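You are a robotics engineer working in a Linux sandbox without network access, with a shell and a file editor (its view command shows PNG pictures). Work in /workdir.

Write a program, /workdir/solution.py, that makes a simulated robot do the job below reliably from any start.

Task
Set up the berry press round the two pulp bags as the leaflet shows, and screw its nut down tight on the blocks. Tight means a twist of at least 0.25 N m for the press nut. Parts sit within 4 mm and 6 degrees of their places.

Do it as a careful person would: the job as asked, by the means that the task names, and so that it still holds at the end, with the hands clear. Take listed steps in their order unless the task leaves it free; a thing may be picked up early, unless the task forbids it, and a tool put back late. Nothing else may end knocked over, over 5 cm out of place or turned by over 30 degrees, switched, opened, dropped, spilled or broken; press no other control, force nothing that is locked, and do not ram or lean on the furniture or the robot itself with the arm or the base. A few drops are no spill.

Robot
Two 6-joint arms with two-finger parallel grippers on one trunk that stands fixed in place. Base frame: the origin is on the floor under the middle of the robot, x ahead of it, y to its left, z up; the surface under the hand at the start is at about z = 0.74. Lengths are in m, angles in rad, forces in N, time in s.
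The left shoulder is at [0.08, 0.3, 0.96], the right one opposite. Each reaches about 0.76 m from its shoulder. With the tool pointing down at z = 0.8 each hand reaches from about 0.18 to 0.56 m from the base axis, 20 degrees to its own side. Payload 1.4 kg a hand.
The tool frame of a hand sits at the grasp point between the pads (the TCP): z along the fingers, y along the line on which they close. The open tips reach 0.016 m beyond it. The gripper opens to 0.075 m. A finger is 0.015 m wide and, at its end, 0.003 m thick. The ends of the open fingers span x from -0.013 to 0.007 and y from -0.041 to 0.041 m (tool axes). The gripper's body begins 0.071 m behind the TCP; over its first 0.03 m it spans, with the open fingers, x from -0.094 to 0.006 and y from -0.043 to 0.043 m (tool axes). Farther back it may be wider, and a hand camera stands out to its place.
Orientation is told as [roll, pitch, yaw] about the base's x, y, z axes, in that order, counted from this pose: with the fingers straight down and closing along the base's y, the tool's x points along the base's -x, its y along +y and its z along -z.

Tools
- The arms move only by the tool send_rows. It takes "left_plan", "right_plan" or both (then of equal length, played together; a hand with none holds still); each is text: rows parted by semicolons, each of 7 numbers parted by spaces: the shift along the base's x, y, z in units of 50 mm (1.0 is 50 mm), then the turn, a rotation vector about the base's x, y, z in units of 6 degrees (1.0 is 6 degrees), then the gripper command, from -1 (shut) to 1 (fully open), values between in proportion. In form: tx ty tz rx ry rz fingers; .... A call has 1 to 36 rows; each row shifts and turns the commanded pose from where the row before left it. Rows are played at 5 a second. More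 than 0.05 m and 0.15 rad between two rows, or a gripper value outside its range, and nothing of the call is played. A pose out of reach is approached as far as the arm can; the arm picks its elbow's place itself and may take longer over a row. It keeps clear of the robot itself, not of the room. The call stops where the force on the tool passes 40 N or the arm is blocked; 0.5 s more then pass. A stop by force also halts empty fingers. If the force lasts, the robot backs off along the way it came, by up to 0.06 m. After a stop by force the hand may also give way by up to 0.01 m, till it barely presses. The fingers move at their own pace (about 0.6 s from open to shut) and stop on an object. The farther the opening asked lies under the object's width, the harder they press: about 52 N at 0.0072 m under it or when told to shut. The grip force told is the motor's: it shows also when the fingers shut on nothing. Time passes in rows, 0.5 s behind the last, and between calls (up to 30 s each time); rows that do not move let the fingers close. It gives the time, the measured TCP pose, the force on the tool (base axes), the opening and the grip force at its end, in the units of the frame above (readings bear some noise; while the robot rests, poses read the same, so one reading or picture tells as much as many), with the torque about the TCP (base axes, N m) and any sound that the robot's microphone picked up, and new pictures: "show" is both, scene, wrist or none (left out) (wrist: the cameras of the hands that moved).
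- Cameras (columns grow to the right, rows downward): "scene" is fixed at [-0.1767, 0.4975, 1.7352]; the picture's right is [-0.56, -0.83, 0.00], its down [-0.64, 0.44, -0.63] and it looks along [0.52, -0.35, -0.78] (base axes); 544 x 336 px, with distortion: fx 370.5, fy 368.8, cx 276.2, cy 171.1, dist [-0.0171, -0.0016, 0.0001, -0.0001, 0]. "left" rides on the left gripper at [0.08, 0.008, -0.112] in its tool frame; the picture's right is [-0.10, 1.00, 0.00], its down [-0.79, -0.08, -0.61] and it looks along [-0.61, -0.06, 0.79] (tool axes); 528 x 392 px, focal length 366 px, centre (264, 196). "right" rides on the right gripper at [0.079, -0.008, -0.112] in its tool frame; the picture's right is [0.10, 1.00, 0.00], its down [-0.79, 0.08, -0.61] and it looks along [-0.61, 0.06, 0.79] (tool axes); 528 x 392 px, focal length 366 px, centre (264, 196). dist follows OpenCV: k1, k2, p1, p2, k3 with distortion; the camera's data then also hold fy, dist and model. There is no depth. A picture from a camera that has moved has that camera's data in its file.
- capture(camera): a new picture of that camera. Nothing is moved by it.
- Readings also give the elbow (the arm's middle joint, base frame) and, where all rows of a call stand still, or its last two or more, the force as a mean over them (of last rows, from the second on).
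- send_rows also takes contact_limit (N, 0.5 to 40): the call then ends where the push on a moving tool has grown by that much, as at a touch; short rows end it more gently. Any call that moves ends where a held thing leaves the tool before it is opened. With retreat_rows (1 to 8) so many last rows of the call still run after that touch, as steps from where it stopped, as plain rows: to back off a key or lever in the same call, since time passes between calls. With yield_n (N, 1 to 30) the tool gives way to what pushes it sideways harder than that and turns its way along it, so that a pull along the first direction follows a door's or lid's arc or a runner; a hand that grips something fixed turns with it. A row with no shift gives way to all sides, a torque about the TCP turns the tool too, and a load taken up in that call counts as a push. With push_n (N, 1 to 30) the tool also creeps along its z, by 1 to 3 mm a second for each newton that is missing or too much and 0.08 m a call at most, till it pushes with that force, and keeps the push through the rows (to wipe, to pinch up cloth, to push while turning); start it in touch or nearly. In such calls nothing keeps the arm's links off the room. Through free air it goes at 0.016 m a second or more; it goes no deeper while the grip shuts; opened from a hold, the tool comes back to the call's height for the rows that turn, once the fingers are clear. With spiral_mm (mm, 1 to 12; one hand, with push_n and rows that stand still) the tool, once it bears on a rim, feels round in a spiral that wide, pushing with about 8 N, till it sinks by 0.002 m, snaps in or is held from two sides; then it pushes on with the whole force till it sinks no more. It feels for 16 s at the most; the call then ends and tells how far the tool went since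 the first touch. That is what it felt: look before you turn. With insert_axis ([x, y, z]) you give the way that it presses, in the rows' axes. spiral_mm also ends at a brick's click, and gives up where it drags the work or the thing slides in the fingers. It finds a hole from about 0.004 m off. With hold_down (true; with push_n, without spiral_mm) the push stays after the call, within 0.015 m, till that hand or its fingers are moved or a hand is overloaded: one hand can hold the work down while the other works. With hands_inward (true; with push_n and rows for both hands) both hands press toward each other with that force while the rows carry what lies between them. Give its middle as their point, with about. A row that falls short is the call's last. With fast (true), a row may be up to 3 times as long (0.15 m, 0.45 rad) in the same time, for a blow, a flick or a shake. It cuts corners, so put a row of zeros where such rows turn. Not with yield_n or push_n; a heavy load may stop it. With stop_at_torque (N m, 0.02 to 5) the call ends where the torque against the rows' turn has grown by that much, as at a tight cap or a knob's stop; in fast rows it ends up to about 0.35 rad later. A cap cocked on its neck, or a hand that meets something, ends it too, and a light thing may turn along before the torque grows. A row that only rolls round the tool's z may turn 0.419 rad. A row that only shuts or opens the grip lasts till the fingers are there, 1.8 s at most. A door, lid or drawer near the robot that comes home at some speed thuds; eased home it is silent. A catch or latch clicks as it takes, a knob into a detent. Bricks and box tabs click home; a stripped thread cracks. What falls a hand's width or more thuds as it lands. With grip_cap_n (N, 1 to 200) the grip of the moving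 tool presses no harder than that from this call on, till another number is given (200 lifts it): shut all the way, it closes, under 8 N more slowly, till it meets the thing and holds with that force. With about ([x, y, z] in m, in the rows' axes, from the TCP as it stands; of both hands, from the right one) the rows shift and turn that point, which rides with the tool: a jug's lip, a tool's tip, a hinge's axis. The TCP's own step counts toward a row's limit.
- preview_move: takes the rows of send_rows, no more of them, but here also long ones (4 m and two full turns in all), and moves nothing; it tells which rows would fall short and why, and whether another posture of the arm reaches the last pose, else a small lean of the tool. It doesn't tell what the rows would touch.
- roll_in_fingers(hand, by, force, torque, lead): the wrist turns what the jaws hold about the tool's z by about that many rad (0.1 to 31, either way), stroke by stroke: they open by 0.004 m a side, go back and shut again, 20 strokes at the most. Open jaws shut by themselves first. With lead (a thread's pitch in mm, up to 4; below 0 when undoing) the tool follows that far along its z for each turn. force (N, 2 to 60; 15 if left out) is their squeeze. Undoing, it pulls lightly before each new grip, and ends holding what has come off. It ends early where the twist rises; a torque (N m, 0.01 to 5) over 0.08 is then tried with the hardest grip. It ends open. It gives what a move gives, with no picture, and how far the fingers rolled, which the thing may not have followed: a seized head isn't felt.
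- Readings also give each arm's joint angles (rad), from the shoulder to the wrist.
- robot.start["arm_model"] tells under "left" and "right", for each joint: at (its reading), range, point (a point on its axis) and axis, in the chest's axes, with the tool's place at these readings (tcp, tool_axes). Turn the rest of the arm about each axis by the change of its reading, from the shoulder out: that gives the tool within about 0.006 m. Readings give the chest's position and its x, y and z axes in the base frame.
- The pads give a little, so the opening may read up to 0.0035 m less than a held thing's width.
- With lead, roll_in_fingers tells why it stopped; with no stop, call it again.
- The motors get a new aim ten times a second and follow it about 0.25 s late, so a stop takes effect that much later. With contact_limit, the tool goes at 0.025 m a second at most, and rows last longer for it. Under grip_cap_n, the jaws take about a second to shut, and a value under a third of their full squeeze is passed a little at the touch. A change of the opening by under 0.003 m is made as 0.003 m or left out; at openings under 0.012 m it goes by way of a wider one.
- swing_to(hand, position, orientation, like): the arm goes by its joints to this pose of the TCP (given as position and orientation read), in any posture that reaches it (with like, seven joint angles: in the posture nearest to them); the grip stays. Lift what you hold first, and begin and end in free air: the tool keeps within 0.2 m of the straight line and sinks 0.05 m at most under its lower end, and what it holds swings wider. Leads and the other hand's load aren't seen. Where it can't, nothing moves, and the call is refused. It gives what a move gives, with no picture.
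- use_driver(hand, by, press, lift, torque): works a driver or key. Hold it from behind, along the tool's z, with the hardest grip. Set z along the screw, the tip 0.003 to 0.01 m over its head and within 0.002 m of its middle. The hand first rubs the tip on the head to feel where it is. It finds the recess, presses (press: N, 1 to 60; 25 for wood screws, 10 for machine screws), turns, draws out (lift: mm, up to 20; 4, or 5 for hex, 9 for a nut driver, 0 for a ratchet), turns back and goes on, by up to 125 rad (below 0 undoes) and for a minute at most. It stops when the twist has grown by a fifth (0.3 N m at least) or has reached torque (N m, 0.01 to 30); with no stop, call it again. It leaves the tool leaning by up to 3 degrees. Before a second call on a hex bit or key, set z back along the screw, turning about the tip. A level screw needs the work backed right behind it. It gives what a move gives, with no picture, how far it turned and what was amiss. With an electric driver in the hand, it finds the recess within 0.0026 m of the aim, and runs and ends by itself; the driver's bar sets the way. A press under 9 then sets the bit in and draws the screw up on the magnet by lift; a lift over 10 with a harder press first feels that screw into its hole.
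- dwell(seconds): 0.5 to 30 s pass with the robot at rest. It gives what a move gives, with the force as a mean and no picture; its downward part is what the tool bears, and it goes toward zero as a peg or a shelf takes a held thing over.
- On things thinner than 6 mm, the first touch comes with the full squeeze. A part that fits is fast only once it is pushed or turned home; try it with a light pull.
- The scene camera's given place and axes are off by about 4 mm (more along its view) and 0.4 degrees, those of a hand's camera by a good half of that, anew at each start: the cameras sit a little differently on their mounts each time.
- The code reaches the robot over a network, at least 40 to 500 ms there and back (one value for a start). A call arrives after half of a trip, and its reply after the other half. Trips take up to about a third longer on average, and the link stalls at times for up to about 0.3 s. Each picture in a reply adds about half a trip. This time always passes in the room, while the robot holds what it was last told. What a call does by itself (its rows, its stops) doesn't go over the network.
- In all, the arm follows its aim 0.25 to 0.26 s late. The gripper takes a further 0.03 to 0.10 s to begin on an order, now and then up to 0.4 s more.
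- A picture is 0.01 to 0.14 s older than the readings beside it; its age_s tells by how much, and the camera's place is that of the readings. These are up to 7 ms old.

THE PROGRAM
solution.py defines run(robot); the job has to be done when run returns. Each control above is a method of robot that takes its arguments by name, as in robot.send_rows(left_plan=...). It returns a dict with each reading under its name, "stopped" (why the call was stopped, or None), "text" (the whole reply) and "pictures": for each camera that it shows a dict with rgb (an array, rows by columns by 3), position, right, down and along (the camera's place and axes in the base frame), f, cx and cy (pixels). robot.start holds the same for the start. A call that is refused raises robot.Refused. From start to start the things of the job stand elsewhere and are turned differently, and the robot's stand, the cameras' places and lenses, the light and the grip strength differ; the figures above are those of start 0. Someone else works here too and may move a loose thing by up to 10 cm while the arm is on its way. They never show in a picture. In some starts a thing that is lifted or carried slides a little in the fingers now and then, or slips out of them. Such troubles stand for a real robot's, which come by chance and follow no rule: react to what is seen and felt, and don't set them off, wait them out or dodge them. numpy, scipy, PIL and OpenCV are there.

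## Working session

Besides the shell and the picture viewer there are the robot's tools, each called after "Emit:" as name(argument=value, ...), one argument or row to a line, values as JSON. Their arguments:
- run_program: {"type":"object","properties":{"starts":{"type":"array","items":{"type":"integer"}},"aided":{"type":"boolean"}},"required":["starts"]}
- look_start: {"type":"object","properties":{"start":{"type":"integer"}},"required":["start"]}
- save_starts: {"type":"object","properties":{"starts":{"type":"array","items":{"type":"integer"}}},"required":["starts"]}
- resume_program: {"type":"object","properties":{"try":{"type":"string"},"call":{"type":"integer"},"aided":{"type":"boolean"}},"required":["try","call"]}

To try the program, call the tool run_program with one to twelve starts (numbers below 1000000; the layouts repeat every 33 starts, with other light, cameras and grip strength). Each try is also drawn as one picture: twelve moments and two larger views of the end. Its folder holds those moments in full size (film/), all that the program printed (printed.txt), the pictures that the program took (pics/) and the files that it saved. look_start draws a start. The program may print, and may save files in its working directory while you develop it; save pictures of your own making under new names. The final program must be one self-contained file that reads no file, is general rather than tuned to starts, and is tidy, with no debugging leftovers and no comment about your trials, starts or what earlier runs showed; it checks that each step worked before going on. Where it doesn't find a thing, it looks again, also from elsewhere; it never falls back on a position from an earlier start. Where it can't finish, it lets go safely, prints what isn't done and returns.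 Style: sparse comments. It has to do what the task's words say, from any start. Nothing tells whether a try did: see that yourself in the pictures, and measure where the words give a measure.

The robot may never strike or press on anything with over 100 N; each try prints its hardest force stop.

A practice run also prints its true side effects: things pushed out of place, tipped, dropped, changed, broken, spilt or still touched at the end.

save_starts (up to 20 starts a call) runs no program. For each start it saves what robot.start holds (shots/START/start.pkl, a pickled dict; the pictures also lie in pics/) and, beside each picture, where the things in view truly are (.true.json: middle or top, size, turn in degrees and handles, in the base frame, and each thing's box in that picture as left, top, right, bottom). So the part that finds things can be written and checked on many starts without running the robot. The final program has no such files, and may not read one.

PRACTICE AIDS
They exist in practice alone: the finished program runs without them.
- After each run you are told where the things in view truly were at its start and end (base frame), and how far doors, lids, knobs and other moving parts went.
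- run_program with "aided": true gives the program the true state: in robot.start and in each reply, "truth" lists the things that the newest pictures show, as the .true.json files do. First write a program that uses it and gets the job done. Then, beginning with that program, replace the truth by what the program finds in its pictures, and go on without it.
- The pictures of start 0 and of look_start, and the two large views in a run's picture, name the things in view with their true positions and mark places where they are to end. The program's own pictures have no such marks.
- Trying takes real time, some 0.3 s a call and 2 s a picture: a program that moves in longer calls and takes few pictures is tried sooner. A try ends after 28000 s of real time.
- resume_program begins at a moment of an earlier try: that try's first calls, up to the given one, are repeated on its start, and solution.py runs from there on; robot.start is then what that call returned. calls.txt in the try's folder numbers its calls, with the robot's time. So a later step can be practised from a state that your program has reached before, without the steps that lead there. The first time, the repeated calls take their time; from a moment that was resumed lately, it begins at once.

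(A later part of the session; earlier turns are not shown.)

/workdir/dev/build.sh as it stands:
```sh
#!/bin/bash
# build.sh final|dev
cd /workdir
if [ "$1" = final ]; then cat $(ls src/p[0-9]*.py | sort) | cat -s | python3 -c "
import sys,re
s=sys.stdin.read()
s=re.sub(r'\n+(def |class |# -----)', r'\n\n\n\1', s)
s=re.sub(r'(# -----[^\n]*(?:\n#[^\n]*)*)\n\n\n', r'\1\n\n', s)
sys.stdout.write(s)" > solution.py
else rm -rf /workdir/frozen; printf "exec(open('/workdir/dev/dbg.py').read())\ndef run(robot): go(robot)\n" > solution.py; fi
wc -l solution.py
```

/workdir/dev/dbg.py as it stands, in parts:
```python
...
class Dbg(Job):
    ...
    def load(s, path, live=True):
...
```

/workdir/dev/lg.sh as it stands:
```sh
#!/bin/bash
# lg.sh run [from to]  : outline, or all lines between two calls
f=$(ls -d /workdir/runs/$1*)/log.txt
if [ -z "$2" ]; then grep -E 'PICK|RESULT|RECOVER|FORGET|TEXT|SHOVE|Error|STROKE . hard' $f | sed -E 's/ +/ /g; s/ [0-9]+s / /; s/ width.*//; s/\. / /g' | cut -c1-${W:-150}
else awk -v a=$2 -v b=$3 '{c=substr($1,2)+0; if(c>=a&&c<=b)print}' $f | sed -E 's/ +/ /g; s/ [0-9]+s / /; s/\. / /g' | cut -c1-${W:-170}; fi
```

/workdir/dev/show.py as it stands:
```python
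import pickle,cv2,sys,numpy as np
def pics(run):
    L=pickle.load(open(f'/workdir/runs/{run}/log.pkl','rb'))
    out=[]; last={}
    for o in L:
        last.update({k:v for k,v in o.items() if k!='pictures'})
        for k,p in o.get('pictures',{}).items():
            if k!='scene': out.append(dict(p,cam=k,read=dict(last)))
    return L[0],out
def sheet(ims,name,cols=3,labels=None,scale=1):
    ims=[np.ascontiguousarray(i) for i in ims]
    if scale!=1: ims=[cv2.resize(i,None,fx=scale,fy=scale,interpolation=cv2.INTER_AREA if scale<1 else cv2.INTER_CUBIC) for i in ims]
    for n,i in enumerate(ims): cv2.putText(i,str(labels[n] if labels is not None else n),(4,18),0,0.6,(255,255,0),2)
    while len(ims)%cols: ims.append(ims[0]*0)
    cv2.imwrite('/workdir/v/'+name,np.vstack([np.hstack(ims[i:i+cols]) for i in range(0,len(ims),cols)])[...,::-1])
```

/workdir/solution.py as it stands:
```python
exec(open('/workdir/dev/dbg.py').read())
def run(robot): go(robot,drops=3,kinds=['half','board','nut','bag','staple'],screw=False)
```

```bash
cd /workdir && cat dev/lib.py | head -30; export OMP_NUM_THREADS=1; cat > /tmp/a.py <<'E'
import pickle,glob,numpy as np,sys
for f in sorted(glob.glob('/workdir/runs/%s/st/[0-9]*.pkl'%sys.argv[1])):
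    o=pickle.load(open(f,'rb')); th=o['things']
    if not th: continue
    P=np.linalg.inv(th[0][1]); s=''
    for k,T,slot,side,*_ in th:
        if side and k in('staple','half'):
            M=P@T; s+=' %s%+d(%.1f %.1f %.1f y%.1f)'%(k[0],side,*(M[:3,3]*1e3),np.degrees(np.arctan2(M[1,0],M[0,0])))
    if s: print(o['call'],'press y%.1f'%np.degrees(np.arctan2(th[0][1][1,0],th[0][1][0,0])),s)
E
python3 /tmp/a.py 034_start226; cat src/p3_shapes.py | sed -n 1,75p
```

```text
import glob, pickle, json, sys, time
sys.path.insert(0,'/workdir/dev')
for _f in sorted(glob.glob('/workdir/src/p[0-9]*.py')): exec(compile(open(_f).read(),_f,'exec'))
from show import pics, sheet
np.set_printoptions(linewidth=200,precision=3,suppress=True)
def overlay(view, eye, things, scale=2, gamma=0.8, solid=False):
    r = Render(view, eye, things)
    im = cv2.resize((255 * (view.rgb / 255.) ** gamma).astype(np.uint8), None, fx=scale, fy=scale, interpolation=cv2.INTER_CUBIC)
    if solid:
        m=cv2.resize(r.solid[r.face].astype(np.float32),im.shape[1::-1],interpolation=cv2.INTER_NEAREST)
        im[cv2.morphologyEx(m,cv2.MORPH_GRADIENT,np.ones((2,2)))>0]=(255,255,0)
    for k, (s, T) in enumerate(things):
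        e = r.edges(k, 4.0)
        if e is None: continue
        for u, v in view.project(apply(inv(eye) @ T, e['points'])):
            cv2.circle(im, (int((u + .5) * scale * 8 - 4), int((v + .5) * scale * 8 - 4)), 7, (0, 255, 0), -1, cv2.LINE_AA, 3)
    return im
KIND={'pulp bag':'bag','basket half':'half','half-round board':'board','press block':'block','press nut':'nut','staple holder':'holder','brass staple':'staple','leaflet':'leaflet'}
class Fake:
    def __init__(s,start): s.start=start
def replay(run):
    L=pickle.load(open(f'/workdir/runs/{run}/log.pkl','rb')); d=Driver(Fake(L[0])); shots=[]; truth={}
    for o in L:
        for t in o.get('truth',[]): truth[t['name'],tuple(np.round(t['centre'],2))]=t
    sc=Scene(d.arms)
    for o in L[1:]:
        if 'left_position' in o:
            for a in d.arms: a.update(o)
        for a in d.arms:
            if a.side in o.get('pictures',{}): shots.append(d.shot(a,o['pictures'][a.side]))
114 press y-0.2  h+1(-0.2 0.4 40.0 y90.2)
131 press y-0.2  h+1(-0.2 0.4 39.9 y90.1)
149 press y-0.2  h+1(-0.5 0.2 40.1 y90.1) h-1(0.4 0.7 39.9 y-89.7)
167 press y-0.2  s-1(-83.3 -0.0 95.1 y-90.0) h+1(-0.5 -0.1 40.2 y90.1) h-1(0.2 0.9 40.1 y-89.9)
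187 press y-0.2  s+1(84.3 0.7 95.1 y-89.1) h+1(-0.3 0.1 40.2 y90.0) h-1(0.0 1.0 40.1 y-89.6)
207 press y-0.2  s+1(84.0 0.9 95.1 y-87.8) s-1(-83.5 0.6 95.0 y-89.8) h+1(-0.1 -0.1 40.1 y90.3) h-1(-0.0 1.1 40.0 y-89.8)
225 press y-0.2  s+1(83.8 1.0 95.4 y-89.1) s-1(-83.4 0.5 94.9 y-89.7) h+1(0.2 0.1 40.2 y90.1) h-1(-0.1 0.7 40.0 y-89.5)
239 press y-0.2  s+1(83.7 1.0 95.3 y-89.2) s-1(-83.3 0.9 94.7 y-89.9) h+1(0.3 0.3 40.0 y90.3) h-1(0.2 0.7 39.9 y-89.7)
269 press y-0.2  s+1(83.7 1.1 95.3 y-89.2) s-1(-83.3 0.9 94.6 y-89.9) h+1(0.3 0.4 40.0 y90.4) h-1(0.2 0.7 39.8 y-89.7)
288 press y-0.2  s+1(83.6 1.0 95.4 y-87.9) s-1(-83.5 0.5 94.7 y-89.9) h+1(-0.3 0.2 40.0 y90.2) h-1(0.2 0.6 39.9 y-89.5)
308 press y-0.2  s+1(84.8 0.8 95.3 y-88.4) s-1(-83.3 0.2 94.6 y-90.8) h+1(0.2 0.2 40.0 y90.2) h-1(0.3 0.5 39.9 y-89.6)
330 press y-0.2  s+1(84.3 0.8 95.3 y-89.8) s-1(-83.2 0.4 94.6 y-90.4) h+1(-0.0 0.5 39.9 y90.5) h-1(0.4 0.4 39.9 y-89.8)
346 press y-0.2  s+1(83.7 0.7 95.3 y-90.5) s-1(-83.3 0.4 94.6 y-90.3) h+1(-0.2 0.5 39.8 y90.5) h-1(0.2 0.7 40.0 y-89.7)
362 press y-0.2  s+1(84.3 0.5 95.3 y-92.8) s-1(-82.7 -0.6 94.6 y-92.2) h+1(2.3 -0.8 39.8 y90.7) h-1(-0.2 0.1 39.9 y-89.5)
382 press y-0.2  s+1(84.4 0.4 95.3 y-93.4) s-1(-82.4 -1.5 94.8 y-94.0) h+1(2.2 -0.8 39.9 y90.7) h-1(-0.2 0.4 39.9 y-89.3)


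# ---------------------------------------------------------------- the things (mm)
# Half-round parts have their origin at the middle of their circle and bulge toward +x.

FLOOR, PLATFORM, SPINDLE_TOP = 38.5, 42.2, 193.0
BAG_HEIGHT, BOARD_HEIGHT, BLOCK_HEIGHT = 62.0, 36.0, 26.0
SOCKET = np.array([11.5, 83.2, 79.5])
STAVES = (np.arange(8) - 3.5) * 22.0
SEATS = (-33, 33)
CORNERS = [(x, y, *(0, 0.6)[::k * x * y]) for x, y in ((1, 1), (-1, 1), (-1, -1), (1, -1)) for k in (1, -1)]
HANDLE_HEIGHT = 26.2


def segment(radius, chord, z):
    a = np.linspace(-1, 1, 17) * math.acos(chord / radius)
    return np.c_[radius * np.cos(a), radius * np.sin(a), np.full(17, z)]


def press_solids():
    yield lathe([(97.2, 34.2), (105.1, 54), (100.9, 54), (100.7, FLOOR)], 48), RED
    yield lathe([(63.8, FLOOR), (63.8, PLATFORM)], 40), RED
    yield box(-81.5, 81.5, -1.2, 1.2, FLOOR, 47.8), RED
    yield lathe([(7.5, PLATFORM), (7.5, SPINDLE_TOP - 4), (5.6, SPINDLE_TOP)], 16), STEEL
    yield moved(lathe([(7.8, 0), (7.8, 24.7)], 16), (-103.8, 0, 38.8), (0, -106, 0)), RED
    for a in (0, 120, 240):
        yield moved(box(78, 121.1, -13.9, 13.9, 0, 6.4), degrees=(0, 0, a)), RED
        yield moved(box(78, 88.4, -10.9, 10.9, 6.4, 34.2), degrees=(0, 0, a)), RED


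def bag_solids():
    profile = [(7, 0.3), (3, 6), (0.8, 14), (0, 28), (0.2, 42), (1.2, 52), (3, 58), (9, BAG_HEIGHT)]
    yield np.array([segment(62.1 - inset, 9.9 + inset, z) for inset, z in profile]), PURPLE


def half_solids():
    for a in STAVES:
        yield moved(box(66.2, 74.8, -10.5, 10.5, 0.5, 94.7), degrees=(0, 0, a)), WOOD
    for z in (14.2, 66.3):
        section = np.array([(74.8, 0, z), (77.7, 0, z), (77.7, 0, z + 12.1), (74.8, 0, z + 12.1)])
        yield np.array([moved(section, degrees=(0, 0, a)) for a in np.linspace(-85.4, 85.4, 17)]), DARK
    for sign in (-1, 1):
        yield moved(lathe([(6.8, -19.8), (6.8, 0), (4.6, 0), (4.6, -19)], 16), SOCKET * (1, sign, 1)), DARK


def board_solids():
    yield np.array([segment(63.1, 8.9, z) for z in (0.5, 14)]), WOOD
    yield box(25.4, 42.6, -40.7, 40.7, 14, 35.8), WOOD


def staple_solids():
    yield np.array([[(x * (16.8 - d - a), y * (5.1 - d - b), z) for x, y, a, b in CORNERS]
                    for d, z in ((0.6, 25), (0, 25.6), (0, 42.7), (0.6, 43.3))]), BRASS
    for x in (-11.1, 11.1):
        yield moved(lathe([(1.15, 0.15), (2.6, 4.2), (2.6, 25)], 10), (x, 0, 0)), STEEL


def nut_solids():
    yield lathe([(34.1, 0.3), (34.1, 5.9)], 32), DARK
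    yield lathe([(16.9, 5.9), (16.9, 36), (8.2, 36), (8.2, 7)], 24), DARK
    ball = [(8.3 * math.cos(a * DEG), 53 + 8.3 * math.sin(a * DEG)) for a in (-25, 0, 25, 50, 75)]
    for a in (-90, 90):
        yield moved(lathe([(5, 16), (5, 46.4)] + ball, 12), (0, 0, HANDLE_HEIGHT), (0, a, 0)), DARK


def holder_solids(loaded):
    yield box(-55.9, 55.9, -20, 20, 0.4, 27.9), WOOD
    for x in SEATS if loaded else ():
        yield box(x - 16.3, x + 16.3, -4.4, 4.4, 28, 47.8), BRASS


def leaflet_solids():
    yield np.array([[(x, -96, 3), (x, -93, 2), (x, 58, 263), (x, 55, 265)] for x in (-210, 210)], float), WHITE
    yield box(-210, 210, -94, 96, 0, 3), WHITE
```

```bash
cd /workdir && dev/build.sh dev && cat solution.py
```

```text
2 solution.py
exec(open('/workdir/dev/dbg.py').read())
def run(robot): go(robot)
```

Emit:
run_program(
  starts=[101,143,129,130,131,99,133,102,137,138,140,141],
)

```text
start 101: the program ran to its end; ended at 2447 s after 808 calls; force stops 0; side effects: none; picture: runs/035_start101/film.png
truly, at the start (base frame, m): pulp bag middle [0.526, -0.211, 0.771], turned 114.0 degrees; basket half middle [0.72, -0.116, 0.787], turned 87.0 degrees; brass staple middle [0.392, -0.268, 0.766], turned -83.0 degrees; half-round board middle [0.427, 0.126, 0.758], turned 83.0 degrees; press block middle [0.369, -0.387, 0.753], turned -71.0 degrees; pulp bag middle [0.622, 0.169, 0.771], turned 69.0 degrees; basket half middle [0.588, 0.335, 0.787], turned 29.0 degrees; brass staple middle [0.384, -0.203, 0.766], turned -83.0 degrees; half-round board middle [0.428, 0.332, 0.758], turned -47.0 degrees; press block middle [0.5, -0.336, 0.753], turned -115.0 degrees; press nut middle [0.403, 0.001, 0.758], turned 114.0 degrees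; staple holder middle [0.388, -0.236, 0.754], turned -83.0 degrees
truly, at the end (base frame, m): pulp bag middle [0.591, -0.057, 0.816], turned -90.0 degrees; basket half middle [0.591, -0.06, 0.827], turned -90.0 degrees; brass staple middle [0.508, -0.021, 0.857], turned -91.0 degrees; half-round board middle [0.591, 0.016, 0.865], turned 90.0 degrees; press block middle [0.623, -0.028, 0.896], turned -85.0 degrees; pulp bag middle [0.589, 0.015, 0.816], turned 88.0 degrees; basket half middle [0.592, 0.02, 0.827], turned 90.0 degrees; brass staple middle [0.675, -0.02, 0.857], turned -91.0 degrees; half-round board middle [0.59, -0.056, 0.865], turned -90.0 degrees; press block middle [0.474, -0.109, 0.753], turned -78.0 degrees; press nut middle [0.403, 0.001, 0.758], turned 114.0 degrees; staple holder middle [0.389, -0.235, 0.754], turned -83.0 degrees
Setback: the right arm can't reach.
Setback: the right arm can't reach.
Setback: the right arm can't reach.
Setback: the right hand is blocked.
Setback: the right hand is blocked.
Setback: the right hand is blocked.
Setback: the right hand is blocked.
Setback: the left hand is blocked.
Setback: the left hand is blocked.
Setback: the right hand is blocked.
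Setback: the left hand is blocked.
Setback: the right hand is blocked.
Setback: the right hand is blocked.
Setback: the right hand is blocked.
Setback: the left hand is blocked.
Not done: a block is not in its place; a block is not in its place; a nut is not in its place; the nut is not tight.
misfits bag 0.28 bag 0.57 boa 0.24 boa 0.08 sta 0.27 sta 0.26 hal 0.30 hal 0.43 | real 3513s

start 143: the program ran to its end; ended at 1394 s after 388 calls; force stops 16, the hardest at 163 N; side effects: press bench is still touched; picture: runs/035_start143/film.png
truly, at the start (base frame, m): pulp bag middle [0.555, -0.149, 0.771], turned 57.0 degrees; basket half middle [0.57, -0.379, 0.787], turned -53.0 degrees; half-round board middle [0.422, 0.219, 0.758], turned 59.0 degrees; press block middle [0.745, -0.079, 0.753], turned -61.0 degrees; pulp bag middle [0.608, 0.213, 0.771], turned 88.0 degrees; basket half middle [0.511, 0.418, 0.787], turned 3.0 degrees; half-round board middle [0.338, 0.412, 0.758], turned 168.0 degrees; press block middle [0.425, -0.254, 0.753], turned 94.0 degrees; press nut middle [0.351, 0.045, 0.758], turned -131.0 degrees; staple holder middle [0.336, -0.103, 0.754], turned -80.0 degrees; leaflet middle [0.797, 0.285, 0.873], turned -89.0 degrees
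truly, at the end (base frame, m): basket half middle [0.541, -0.01, 0.827], turned -89.0 degrees; half-round board middle [0.541, 0.065, 0.865], turned 90.0 degrees; press block middle [0.739, -0.081, 0.753], turned -59.0 degrees; basket half middle [0.541, 0.07, 0.827], turned 90.0 degrees; brass staple middle [0.624, 0.031, 0.857], turned -89.0 degrees; half-round board middle [0.542, -0.008, 0.865], turned -90.0 degrees; press block middle [0.563, 0.029, 0.896], turned 90.0 degrees; press nut middle [0.351, 0.045, 0.758], turned -131.0 degrees; staple holder middle [0.336, -0.103, 0.754], turned -80.0 degrees; leaflet middle [0.797, 0.285, 0.873], turned -89.0 degrees
Setback: the right arm was stopped.
Setback: the right arm was stopped.
Setback: the right arm was stopped.
Setback: the right arm was stopped.
Setback: the right arm was stopped.
Setback: the right arm was stopped.
Setback: the right arm was stopped.
Setback: the right arm was stopped.
Setback: the right arm was stopped.
Setback: the right arm was stopped.
Setback: the right arm was stopped.
Setback: the right arm was stopped.
Setback: the right arm was stopped.
Setback: the right arm was stopped.
Setback: the right arm was stopped.
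Setback: the right arm was stopped.
Not done: a block is not in its place; a nut is not in its place; the nut is not tight.
misfits bag 0.58 bag 0.65 boa 0.33 boa 0.59 blo 0.30 sta 0.25 sta 0.25 hal 0.33 hal 0.15 | real 1963s

start 129: the program ran to its end; ended at 1173 s after 418 calls; force stops 0; side effects: none; picture: runs/035_start129/film.png
truly, at the start (base frame, m): pulp bag middle [0.575, -0.123, 0.771], turned -90.0 degrees; basket half middle [0.725, -0.341, 0.787], turned -120.0 degrees; brass staple middle [0.324, -0.133, 0.766], turned -87.0 degrees; half-round board middle [0.365, 0.365, 0.758], turned 96.0 degrees; press block middle [0.352, -0.247, 0.753], turned -125.0 degrees; pulp bag middle [0.561, 0.221, 0.771], turned 78.0 degrees; basket half middle [0.573, 0.371, 0.787], turned -178.0 degrees; brass staple middle [0.321, -0.067, 0.766], turned -87.0 degrees; half-round board middle [0.38, 0.267, 0.758], turned 69.0 degrees; press block middle [0.397, -0.069, 0.753], turned -96.0 degrees; press nut middle [0.369, 0.074, 0.758], turned -58.0 degrees; staple holder middle [0.322, -0.1, 0.754], turned -87.0 degrees; leaflet middle [0.81, 0.206, 0.873], turned -79.0 degrees
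truly, at the end (base frame, m): pulp bag middle [0.54, -0.004, 0.816], turned -87.0 degrees; basket half middle [0.542, -0.01, 0.827], turned -89.0 degrees; brass staple middle [0.625, 0.031, 0.857], turned -89.0 degrees; half-round board middle [0.541, -0.006, 0.865], turned -90.0 degrees; press block middle [0.564, 0.029, 0.896], turned -91.0 degrees; basket half middle [0.541, 0.07, 0.827], turned 90.0 degrees; brass staple middle [0.458, 0.029, 0.857], turned -89.0 degrees; half-round board middle [0.541, 0.065, 0.865], turned 90.0 degrees; press block middle [0.516, 0.029, 0.896], turned -90.0 degrees; press nut middle [0.54, 0.03, 0.927], turned -49.0 degrees; staple holder middle [0.322, -0.1, 0.754], turned -87.0 degrees
The press is set up and its nut is tight.
misfits bag 0.66 bag 0.59 boa 0.33 boa 0.13 blo 0.11 blo 0.28 nut 0.11 sta 0.19 sta 0.38 hal 0.42 hal 0.23 | real 1692s

start 130: the program ran to its end; ended at 1006 s after 342 calls; force stops 0; side effects: none; picture: runs/035_start130/film.png
truly, at the start (base frame, m): pulp bag middle [0.646, -0.262, 0.771], turned 37.0 degrees; basket half middle [0.51, -0.346, 0.787], turned -174.0 degrees; brass staple middle [0.389, -0.237, 0.766], turned -78.0 degrees; half-round board middle [0.378, 0.101, 0.758], turned 108.0 degrees; press block middle [0.452, -0.521, 0.753], turned 149.0 degrees; pulp bag middle [0.578, 0.144, 0.771], turned -127.0 degrees; basket half middle [0.556, 0.322, 0.787], turned 61.0 degrees; brass staple middle [0.376, -0.172, 0.766], turned -78.0 degrees; half-round board middle [0.39, 0.309, 0.758], turned -17.0 degrees; press block middle [0.362, -0.374, 0.753], turned -109.0 degrees; press nut middle [0.373, -0.019, 0.758], turned 156.0 degrees; staple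 holder middle [0.383, -0.204, 0.754], turned -78.0 degrees
truly, at the end (base frame, m): basket half middle [0.54, -0.11, 0.827], turned -90.0 degrees; half-round board middle [0.54, -0.032, 0.865], turned 90.0 degrees; press block middle [0.517, -0.069, 0.896], turned -90.0 degrees; pulp bag middle [0.539, -0.105, 0.816], turned -88.0 degrees; basket half middle [0.541, -0.031, 0.827], turned 90.0 degrees; brass staple middle [0.457, -0.07, 0.857], turned -91.0 degrees; half-round board middle [0.54, -0.107, 0.865], turned -90.0 degrees; press block middle [0.562, -0.07, 0.896], turned -91.0 degrees; press nut middle [0.54, -0.07, 0.927], turned 164.0 degrees; staple holder middle [0.383, -0.204, 0.754], turned -78.0 degrees
The press is set up and its nut is tight.
misfits bag 0.54 bag 0.47 boa 0.44 boa 0.30 blo 0.25 blo 0.44 nut 0.06 sta 0.39 sta 0.22 hal 0.13 hal 0.31 | real 1385s

start 131: the program ran to its end; ended at 1294 s after 405 calls; force stops 0; side effects: none; picture: runs/035_start131/film.png
truly, at the start (base frame, m): pulp bag middle [0.608, -0.01, 0.771], turned -41.0 degrees; basket half middle [0.525, -0.284, 0.787], turned 4.0 degrees; brass staple middle [0.459, -0.101, 0.766], turned -103.0 degrees; half-round board middle [0.371, 0.327, 0.758], turned -148.0 degrees; press block middle [0.35, -0.272, 0.753], turned 75.0 degrees; pulp bag middle [0.578, 0.317, 0.771], turned 78.0 degrees; basket half middle [0.553, 0.514, 0.787], turned -150.0 degrees; brass staple middle [0.475, -0.036, 0.766], turned -103.0 degrees; half-round board middle [0.396, 0.49, 0.758], turned 86.0 degrees; press block middle [0.427, -0.228, 0.753], turned 109.0 degrees; press nut middle [0.383, 0.128, 0.758], turned -27.0 degrees; staple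 holder middle [0.467, -0.069, 0.754], turned -103.0 degrees; leaflet middle [0.806, 0.426, 0.873], turned -81.0 degrees
truly, at the end (base frame, m): pulp bag middle [0.538, 0.095, 0.816], turned -87.0 degrees; basket half middle [0.54, 0.091, 0.827], turned -91.0 degrees; brass staple middle [0.456, 0.131, 0.857], turned -90.0 degrees; half-round board middle [0.539, 0.094, 0.865], turned -90.0 degrees; press block middle [0.561, 0.129, 0.896], turned 96.0 degrees; pulp bag middle [0.538, 0.165, 0.816], turned 87.0 degrees; basket half middle [0.54, 0.169, 0.827], turned 89.0 degrees; brass staple middle [0.624, 0.129, 0.857], turned -90.0 degrees; half-round board middle [0.541, 0.165, 0.865], turned 90.0 degrees; press block middle [0.516, 0.131, 0.896], turned 90.0 degrees; press nut middle [0.54, 0.13, 0.927], turned -45.0 degrees; staple holder middle [0.467, -0.069, 0.754], turned -103.0 degrees
Setback: the half slipped from the left hand.
Setback: the block slipped from the left hand.
The press is set up and its nut is tight.
misfits bag 0.71 bag 0.72 boa 0.15 boa 0.23 blo 1.10 nut 0.06 sta 0.19 sta 0.18 hal 0.29 hal 0.13 blo 0.33 | real 1851s

start 99: the program ran to its end; ended at 1668 s after 509 calls; force stops 0; side effects: none; picture: runs/035_start99/film.png
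truly, at the start (base frame, m): pulp bag middle [0.599, -0.063, 0.771], turned -63.0 degrees; basket half middle [0.405, -0.395, 0.787], turned -22.0 degrees; brass staple middle [0.378, -0.218, 0.766], turned -86.0 degrees; half-round board middle [0.283, 0.182, 0.758], turned -121.0 degrees; press block middle [0.277, -0.225, 0.753], turned -76.0 degrees; pulp bag middle [0.565, 0.147, 0.771], turned 44.0 degrees; basket half middle [0.453, 0.357, 0.787], turned 7.0 degrees; brass staple middle [0.374, -0.152, 0.766], turned -86.0 degrees; half-round board middle [0.31, 0.388, 0.758], turned -17.0 degrees; press block middle [0.475, -0.201, 0.753], turned 152.0 degrees; press nut middle [0.332, 0.041, 0.758], turned -142.0 degrees; staple holder middle [0.376, -0.185, 0.754], turned -86.0 degrees; leaflet middle [0.769, 0.327, 0.873], turned -87.0 degrees
truly, at the end (base frame, m): pulp bag middle [0.49, -0.005, 0.816], turned -88.0 degrees; basket half middle [0.489, -0.009, 0.827], turned -90.0 degrees; brass staple middle [0.406, 0.03, 0.857], turned -92.0 degrees; half-round board middle [0.49, 0.065, 0.865], turned 90.0 degrees; press block middle [0.514, 0.029, 0.896], turned -90.0 degrees; pulp bag middle [0.488, 0.065, 0.816], turned 89.0 degrees; basket half middle [0.491, 0.069, 0.827], turned 90.0 degrees; brass staple middle [0.573, 0.03, 0.857], turned -94.0 degrees; half-round board middle [0.49, -0.007, 0.865], turned -90.0 degrees; press block middle [0.468, 0.031, 0.896], turned -91.0 degrees; press nut middle [0.49, 0.03, 0.927], turned 176.0 degrees; staple holder middle [0.377, -0.185, 0.754], turned -85.0 degrees
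Setback: the bag has shifted in the left hand.
Setback: there is nowhere to put the bag down.
Setback: there is nowhere to put the bag down.
Setback: there is nowhere to put the bag down.
Setback: there is nowhere to put the bag down.
Setback: there is nowhere to put the bag down.
Setback: there is nowhere to put the bag down.
Setback: there is nowhere to put the bag down.
Setback: there is nowhere to put the bag down.
Setback: there is nowhere to put the bag down.
Setback: there is nowhere to put the bag down.
Setback: there is nowhere to put the bag down.
Setback: there is nowhere to put the bag down.
Setback: there is nowhere to put the bag down.
The press is set up and its nut is tight.
misfits bag 0.44 boa 0.27 boa 0.24 blo 0.52 blo 0.13 nut 0.03 sta 0.30 sta 0.30 bag 0.61 hal 0.24 hal 0.41 | real 2371s

start 133: the program ran to its end; ended at 1158 s after 367 calls; force stops 0; side effects: none; picture: runs/035_start133/film.png
truly, at the start (base frame, m): pulp bag middle [0.592, -0.149, 0.771], turned -76.0 degrees; basket half middle [0.598, -0.331, 0.787], turned 0.0 degrees; brass staple middle [0.305, -0.19, 0.766], turned -95.0 degrees; half-round board middle [0.292, 0.218, 0.758], turned -107.0 degrees; press block middle [0.405, -0.213, 0.753], turned -33.0 degrees; pulp bag middle [0.514, 0.216, 0.771], turned 93.0 degrees; basket half middle [0.415, 0.398, 0.787], turned -23.0 degrees; brass staple middle [0.31, -0.124, 0.766], turned -95.0 degrees; half-round board middle [0.525, 0.12, 0.758], turned -113.0 degrees; press block middle [0.444, -0.392, 0.753], turned 33.0 degrees; press nut middle [0.322, 0.018, 0.758], turned -112.0 degrees; staple holder middle [0.307, -0.157, 0.754], turned -95.0 degrees; leaflet middle [0.77, 0.218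, 0.873], turned -85.0 degrees
truly, at the end (base frame, m): pulp bag middle [0.491, -0.056, 0.816], turned -89.0 degrees; basket half middle [0.491, -0.061, 0.827], turned -90.0 degrees; brass staple middle [0.407, -0.02, 0.857], turned -90.0 degrees; half-round board middle [0.491, 0.015, 0.865], turned 90.0 degrees; press block middle [0.515, -0.021, 0.896], turned -92.0 degrees; basket half middle [0.49, 0.02, 0.827], turned 90.0 degrees; brass staple middle [0.574, -0.021, 0.857], turned -90.0 degrees; half-round board middle [0.49, -0.056, 0.865], turned -90.0 degrees; press block middle [0.465, -0.019, 0.896], turned 89.0 degrees; press nut middle [0.49, -0.02, 0.927], turned -152.0 degrees; staple holder middle [0.308, -0.157, 0.754], turned -95.0 degrees
Setback: the half is not where it was.
The press is set up and its nut is tight.
misfits bag 0.47 bag 0.67 boa 0.17 boa 0.26 blo 0.27 blo 0.16 nut 0.03 sta 0.29 sta 0.20 hal 0.19 hal 0.09 | real 1630s

start 102: the program ran to its end; ended at 1248 s after 410 calls; force stops 0; side effects: none; picture: runs/035_start102/film.png
truly, at the start (base frame, m): pulp bag middle [0.709, -0.105, 0.771], turned 137.0 degrees; basket half middle [0.591, -0.345, 0.787], turned -117.0 degrees; brass staple middle [0.303, -0.173, 0.766], turned -78.0 degrees; half-round board middle [0.329, 0.176, 0.758], turned -129.0 degrees; press block middle [0.404, -0.387, 0.753], turned 172.0 degrees; pulp bag middle [0.547, 0.191, 0.771], turned 180.0 degrees; basket half middle [0.487, 0.36, 0.787], turned 45.0 degrees; brass staple middle [0.289, -0.108, 0.766], turned -78.0 degrees; half-round board middle [0.312, 0.396, 0.758], turned 43.0 degrees; press block middle [0.481, -0.135, 0.753], turned 57.0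 degrees; press nut middle [0.331, 0.002, 0.758], turned 0.0 degrees; staple holder middle [0.296, -0.141, 0.754], turned -78.0 degrees; leaflet middle [0.763, 0.254, 0.873], turned -80.0 degrees
truly, at the end (base frame, m): basket half middle [0.491, -0.009, 0.827], turned -90.0 degrees; brass staple middle [0.407, 0.031, 0.857], turned -90.0 degrees; half-round board middle [0.49, -0.007, 0.865], turned -90.0 degrees; press block middle [0.513, 0.028, 0.896], turned -91.0 degrees; pulp bag middle [0.491, -0.005, 0.816], turned -89.0 degrees; basket half middle [0.49, 0.07, 0.827], turned 90.0 degrees; brass staple middle [0.575, 0.03, 0.857], turned -88.0 degrees; half-round board middle [0.491, 0.065, 0.865], turned 90.0 degrees; press block middle [0.466, 0.03, 0.896], turned 89.0 degrees; press nut middle [0.49, 0.03, 0.927], turned -47.0 degrees; staple holder middle [0.296, -0.141, 0.754], turned -78.0 degrees
Setback: the left arm was stopped.
Setback: the bag slipped from the left hand.
The press is set up and its nut is tight.
misfits bag 0.60 boa 0.16 boa 0.20 blo 0.35 blo 0.26 nut 0.09 sta 0.41 sta 0.38 bag 0.67 hal 0.15 hal 0.39 | real 1837s

start 137: the program ran to its end; ended at 2158 s after 596 calls; force stops 0; side effects: none; picture: runs/035_start137/film.png
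truly, at the start (base frame, m): pulp bag middle [0.629, -0.17, 0.771], turned -56.0 degrees; basket half middle [0.62, -0.43, 0.787], turned 73.0 degrees; brass staple middle [0.267, -0.236, 0.766], turned -90.0 degrees; half-round board middle [0.338, 0.139, 0.758], turned 70.0 degrees; press block middle [0.538, -0.274, 0.753], turned -171.0 degrees; pulp bag middle [0.539, 0.084, 0.771], turned -177.0 degrees; basket half middle [0.502, 0.306, 0.787], turned 156.0 degrees; brass staple middle [0.267, -0.17, 0.766], turned -90.0 degrees; half-round board middle [0.344, 0.309, 0.758], turned -91.0 degrees; press block middle [0.369, -0.332, 0.753], turned 82.0 degrees; press nut middle [0.343, -0.065, 0.758], turned 94.0 degrees; staple holder middle [0.267, -0.203, 0.754], turned -90.0 degrees; leaflet middle [0.735, 0.197, 0.873], turned -89.0 degrees
truly, at the end (base frame, m): basket half middle [0.491, -0.109, 0.827], turned -90.0 degrees; brass staple middle [0.407, -0.069, 0.857], turned -90.0 degrees; half-round board middle [0.491, -0.034, 0.865], turned 90.0 degrees; press block middle [0.466, -0.069, 0.896], turned -90.0 degrees; pulp bag middle [0.489, -0.107, 0.816], turned -89.0 degrees; basket half middle [0.491, -0.03, 0.827], turned 90.0 degrees; brass staple middle [0.574, -0.069, 0.857], turned -90.0 degrees; half-round board middle [0.489, -0.106, 0.865], turned -90.0 degrees; press block middle [0.516, -0.071, 0.896], turned 91.0 degrees; press nut middle [0.49, -0.07, 0.927], turned 92.0 degrees; staple holder middle [0.267, -0.203, 0.754], turned -90.0 degrees
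Setback: the left arm was stopped.
Setback: the bag slipped from the left hand.
The press is set up and its nut is tight.
misfits bag 0.71 boa 0.12 boa 0.15 blo 0.17 blo 0.43 nut 0.10 sta 0.21 sta 0.18 bag 0.45 hal 0.37 hal 0.14 | real 2946s

start 138: the program ran to its end; ended at 1098 s after 354 calls; force stops 0; side effects: none; picture: runs/035_start138/film.png
truly, at the start (base frame, m): pulp bag middle [0.433, -0.135, 0.771], turned 79.0 degrees; basket half middle [0.643, -0.121, 0.787], turned -61.0 degrees; brass staple middle [0.368, -0.041, 0.766], turned -63.0 degrees; half-round board middle [0.388, 0.352, 0.758], turned 174.0 degrees; press block middle [0.466, -0.244, 0.753], turned -15.0 degrees; pulp bag middle [0.542, 0.165, 0.771], turned -62.0 degrees; basket half middle [0.438, 0.475, 0.787], turned 95.0 degrees; brass staple middle [0.338, 0.018, 0.766], turned -63.0 degrees; half-round board middle [0.294, 0.373, 0.758], turned 178.0 degrees; press block middle [0.515, -0.364, 0.753], turned 160.0 degrees; press nut middle [0.355, 0.231, 0.758], turned -180.0 degrees; staple holder middle [0.353, -0.012, 0.754], turned -63.0 degrees; leaflet middle [0.733, 0.211, 0.873], turned -90.0 degrees
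truly, at the end (base frame, m): pulp bag middle [0.489, 0.064, 0.816], turned 87.0 degrees; basket half middle [0.49, -0.01, 0.827], turned -90.0 degrees; brass staple middle [0.574, 0.029, 0.857], turned -93.0 degrees; half-round board middle [0.489, 0.066, 0.865], turned 90.0 degrees; press block middle [0.514, 0.03, 0.896], turned 89.0 degrees; pulp bag middle [0.491, -0.006, 0.816], turned -89.0 degrees; basket half middle [0.49, 0.069, 0.827], turned 90.0 degrees; brass staple middle [0.407, 0.029, 0.857], turned 89.0 degrees; half-round board middle [0.49, -0.005, 0.865], turned -90.0 degrees; press block middle [0.467, 0.031, 0.896], turned -90.0 degrees; press nut middle [0.49, 0.03, 0.927], turned 150.0 degrees; staple holder middle [0.353, -0.012, 0.754], turned -63.0 degrees
Setback: the bag slipped from the left hand.
The press is set up and its nut is tight.
misfits bag 0.67 boa 0.26 boa 0.23 blo 0.21 blo 0.28 nut 0.03 sta 0.32 sta 0.51 bag 0.43 hal 0.13 hal 0.20 | real 1546s

start 140: the program ran to its end; ended at 1144 s after 403 calls; force stops 0; side effects: none; picture: runs/035_start140/film.png
truly, at the start (base frame, m): pulp bag middle [0.527, -0.163, 0.771], turned 125.0 degrees; basket half middle [0.569, -0.372, 0.787], turned 56.0 degrees; brass staple middle [0.293, -0.091, 0.766], turned -87.0 degrees; half-round board middle [0.372, 0.203, 0.758], turned -88.0 degrees; press block middle [0.329, -0.196, 0.753], turned -89.0 degrees; pulp bag middle [0.547, 0.167, 0.771], turned 103.0 degrees; basket half middle [0.472, 0.389, 0.787], turned 162.0 degrees; brass staple middle [0.29, -0.025, 0.766], turned -87.0 degrees; half-round board middle [0.332, 0.327, 0.758], turned -163.0 degrees; press block middle [0.403,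 -0.32, 0.753], turned -99.0 degrees; press nut middle [0.303, 0.091, 0.758], turned 19.0 degrees; staple holder middle [0.292, -0.058, 0.754], turned -87.0 degrees; leaflet middle [0.774, 0.2, 0.873], turned -81.0 degrees
truly, at the end (base frame, m): pulp bag middle [0.491, -0.055, 0.816], turned -88.0 degrees; basket half middle [0.493, -0.06, 0.827], turned -90.0 degrees; brass staple middle [0.576, -0.02, 0.857], turned -90.0 degrees; half-round board middle [0.491, -0.056, 0.865], turned -90.0 degrees; press block middle [0.514, -0.019, 0.896], turned -90.0 degrees; basket half middle [0.492, 0.019, 0.827], turned 90.0 degrees; brass staple middle [0.409, -0.021, 0.857], turned -90.0 degrees; half-round board middle [0.491, 0.016, 0.865], turned 90.0 degrees; press block middle [0.466, -0.021, 0.896], turned -91.0 degrees; press nut middle [0.49, -0.02, 0.927], turned 60.0 degrees; staple holder middle [0.292, -0.058, 0.754], turned -87.0 degrees
The press is set up and its nut is tight.
misfits bag 0.83 bag 0.52 boa 0.51 boa 0.43 blo 0.42 blo 0.18 nut 0.24 sta 0.10 sta 0.35 hal 0.93 hal 0.96 | real 1707s

start 141: the program ran to its end; ended at 1097 s after 380 calls; force stops 0; side effects: none; picture: runs/035_start141/film.png
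truly, at the start (base frame, m): pulp bag middle [0.456, -0.154, 0.771], turned -151.0 degrees; basket half middle [0.657, -0.084, 0.787], turned 56.0 degrees; half-round board middle [0.348, 0.221, 0.758], turned 101.0 degrees; press block middle [0.287, -0.286, 0.753], turned 122.0 degrees; pulp bag middle [0.578, 0.252, 0.771], turned 8.0 degrees; basket half middle [0.521, 0.411, 0.787], turned -90.0 degrees; brass staple middle [0.3, -0.107, 0.766], turned -103.0 degrees; half-round board middle [0.325, 0.342, 0.758], turned 97.0 degrees; press block middle [0.412, -0.338, 0.753], turned -99.0 degrees; press nut middle [0.331, 0.054, 0.758], turned 73.0 degrees; staple holder middle [0.292, -0.139, 0.754], turned -103.0 degrees; leaflet middle [0.748, 0.271, 0.873], turned -90.0 degrees
truly, at the end (base frame, m): pulp bag middle [0.49, -0.005, 0.816], turned -89.0 degrees; basket half middle [0.491, 0.068, 0.827], turned 90.0 degrees; brass staple middle [0.407, 0.03, 0.857], turned -89.0 degrees; half-round board middle [0.49, 0.067, 0.865], turned 90.0 degrees; press block middle [0.466, 0.031, 0.896], turned -89.0 degrees; basket half middle [0.492, -0.01, 0.827], turned -90.0 degrees; brass staple middle [0.574, 0.029, 0.857], turned -87.0 degrees; half-round board middle [0.49, -0.006, 0.865], turned -91.0 degrees; press block middle [0.514, 0.03, 0.896], turned -91.0 degrees; press nut middle [0.49, 0.03, 0.927], turned 90.0 degrees; staple holder middle [0.293, -0.139, 0.754], turned -103.0 degrees
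The press is set up and its nut is tight.
misfits bag 0.37 bag 0.58 boa 0.28 boa 0.12 blo 0.26 blo 0.18 nut 0.08 sta 0.33 sta 0.18 hal 0.41 hal 0.38 | real 1579s
```

```bash
cd /workdir; W=200 dev/lg.sh 035_start143 | tail -62 | head -40; grep -n -i "force\|stopped" runs/035_start143/calls.txt | head
```

```text
c139 RESULT staple [-0.4 0.2 0.1|-0.2 0.0 0.7] misfit 0.13
c139 PICK board(429,222,758 y58 l0) left grip [34 13 33.] tilt 56
c156 RESULT board [1.3 -0.0 -0.1|-0.2 -0.3 0.2] misfit 0.27
c156 PICK board(344,415,758 y168 l0) left grip [34 5 34.] tilt 0
c173 RESULT board [1.5 0.5 0.2|0.2 -0.5 -0.2] stop
c173 PICK board(412,434,759 y8 l0) left grip [ 34 -13 33.] tilt 56
c195 RESULT board [1.7 -2.1 -0.2|-0.6 -0.3 -0.0] misfit 0.61
c195 PICK block(435,-251,753 y-85 l0) right grip [33 0 27.] tilt 28
c221 RESULT block [-2.3 -1.0 -0.6|-0.1 -1.9 -11.6] misfit 1.96
c221 PICK block(570,33,895 y-101 l1) right grip [40 0 24.] tilt 70
c243 RESULT block [4.0 0.2 -0.2|-0.2 -1.6 -0.6] misfit 0.90
c243 PICK block(576,35,896 y-90 l1) left grip [-37 0 25.] tilt 56
c269 RESULT block [-0.4 -1.0 -0.1|0.1 -0.5 -0.2] misfit 0.28
c269 SHOVE block(754,-74,753 y-60 l0)
c278 SHOVED True block(581,-174,753 y-60 l0)
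c278 FORGET block(581,-174,753 y-60 l0)
c285 SHOVE block(753,-74,753 y-59 l0)
c295 SHOVED True block(580,-174,753 y-59 l0)
c295 FORGET block(580,-174,753 y-59 l0)
c302 SHOVE block(752,-75,753 y-61 l0)
c311 SHOVED True block(579,-175,753 y-61 l0)
c311 FORGET block(579,-175,753 y-61 l0)
c318 SHOVE block(750,-76,753 y-56 l0)
c327 SHOVED True block(577,-176,753 y-56 l0)
c327 FORGET block(577,-176,753 y-56 l0)
c334 SHOVE block(749,-76,753 y-56 l0)
c343 SHOVED True block(576,-176,753 y-56 l0)
c343 FORGET block(576,-176,753 y-56 l0)
c350 SHOVE block(748,-76,753 y-55 l0)
c359 SHOVED True block(575,-176,753 y-56 l0)
c359 FORGET block(575,-176,753 y-56 l0)
c366 SHOVE block(749,-75,753 y-54 l0)
c373 TEXT ['stopped in row 20 (right hand): the force on the tool passed its limit at 150 N (the readings are from after the stop); the commanded pose is now the measured one']
c373 RECOVER the right arm was stopped
c374 TEXT ['stopped in row 5 (right hand): the force on the tool passed its limit at 163 N (the readings are from after the stop); the commanded pose is now the measured one']
c374 RECOVER the right arm was stopped
c375 TEXT ['stopped in row 3 (right hand): the force on the tool passed its limit at 65 N (the readings are from after the stop); the commanded pose is now the measured one']
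c375 RECOVER the right arm was stopped
c376 TEXT ['stopped in row 3 (right hand): the force on the tool passed its limit at 55 N (the readings are from after the stop); the commanded pose is now the measured one']
c376 RECOVER the right arm was stopped
```

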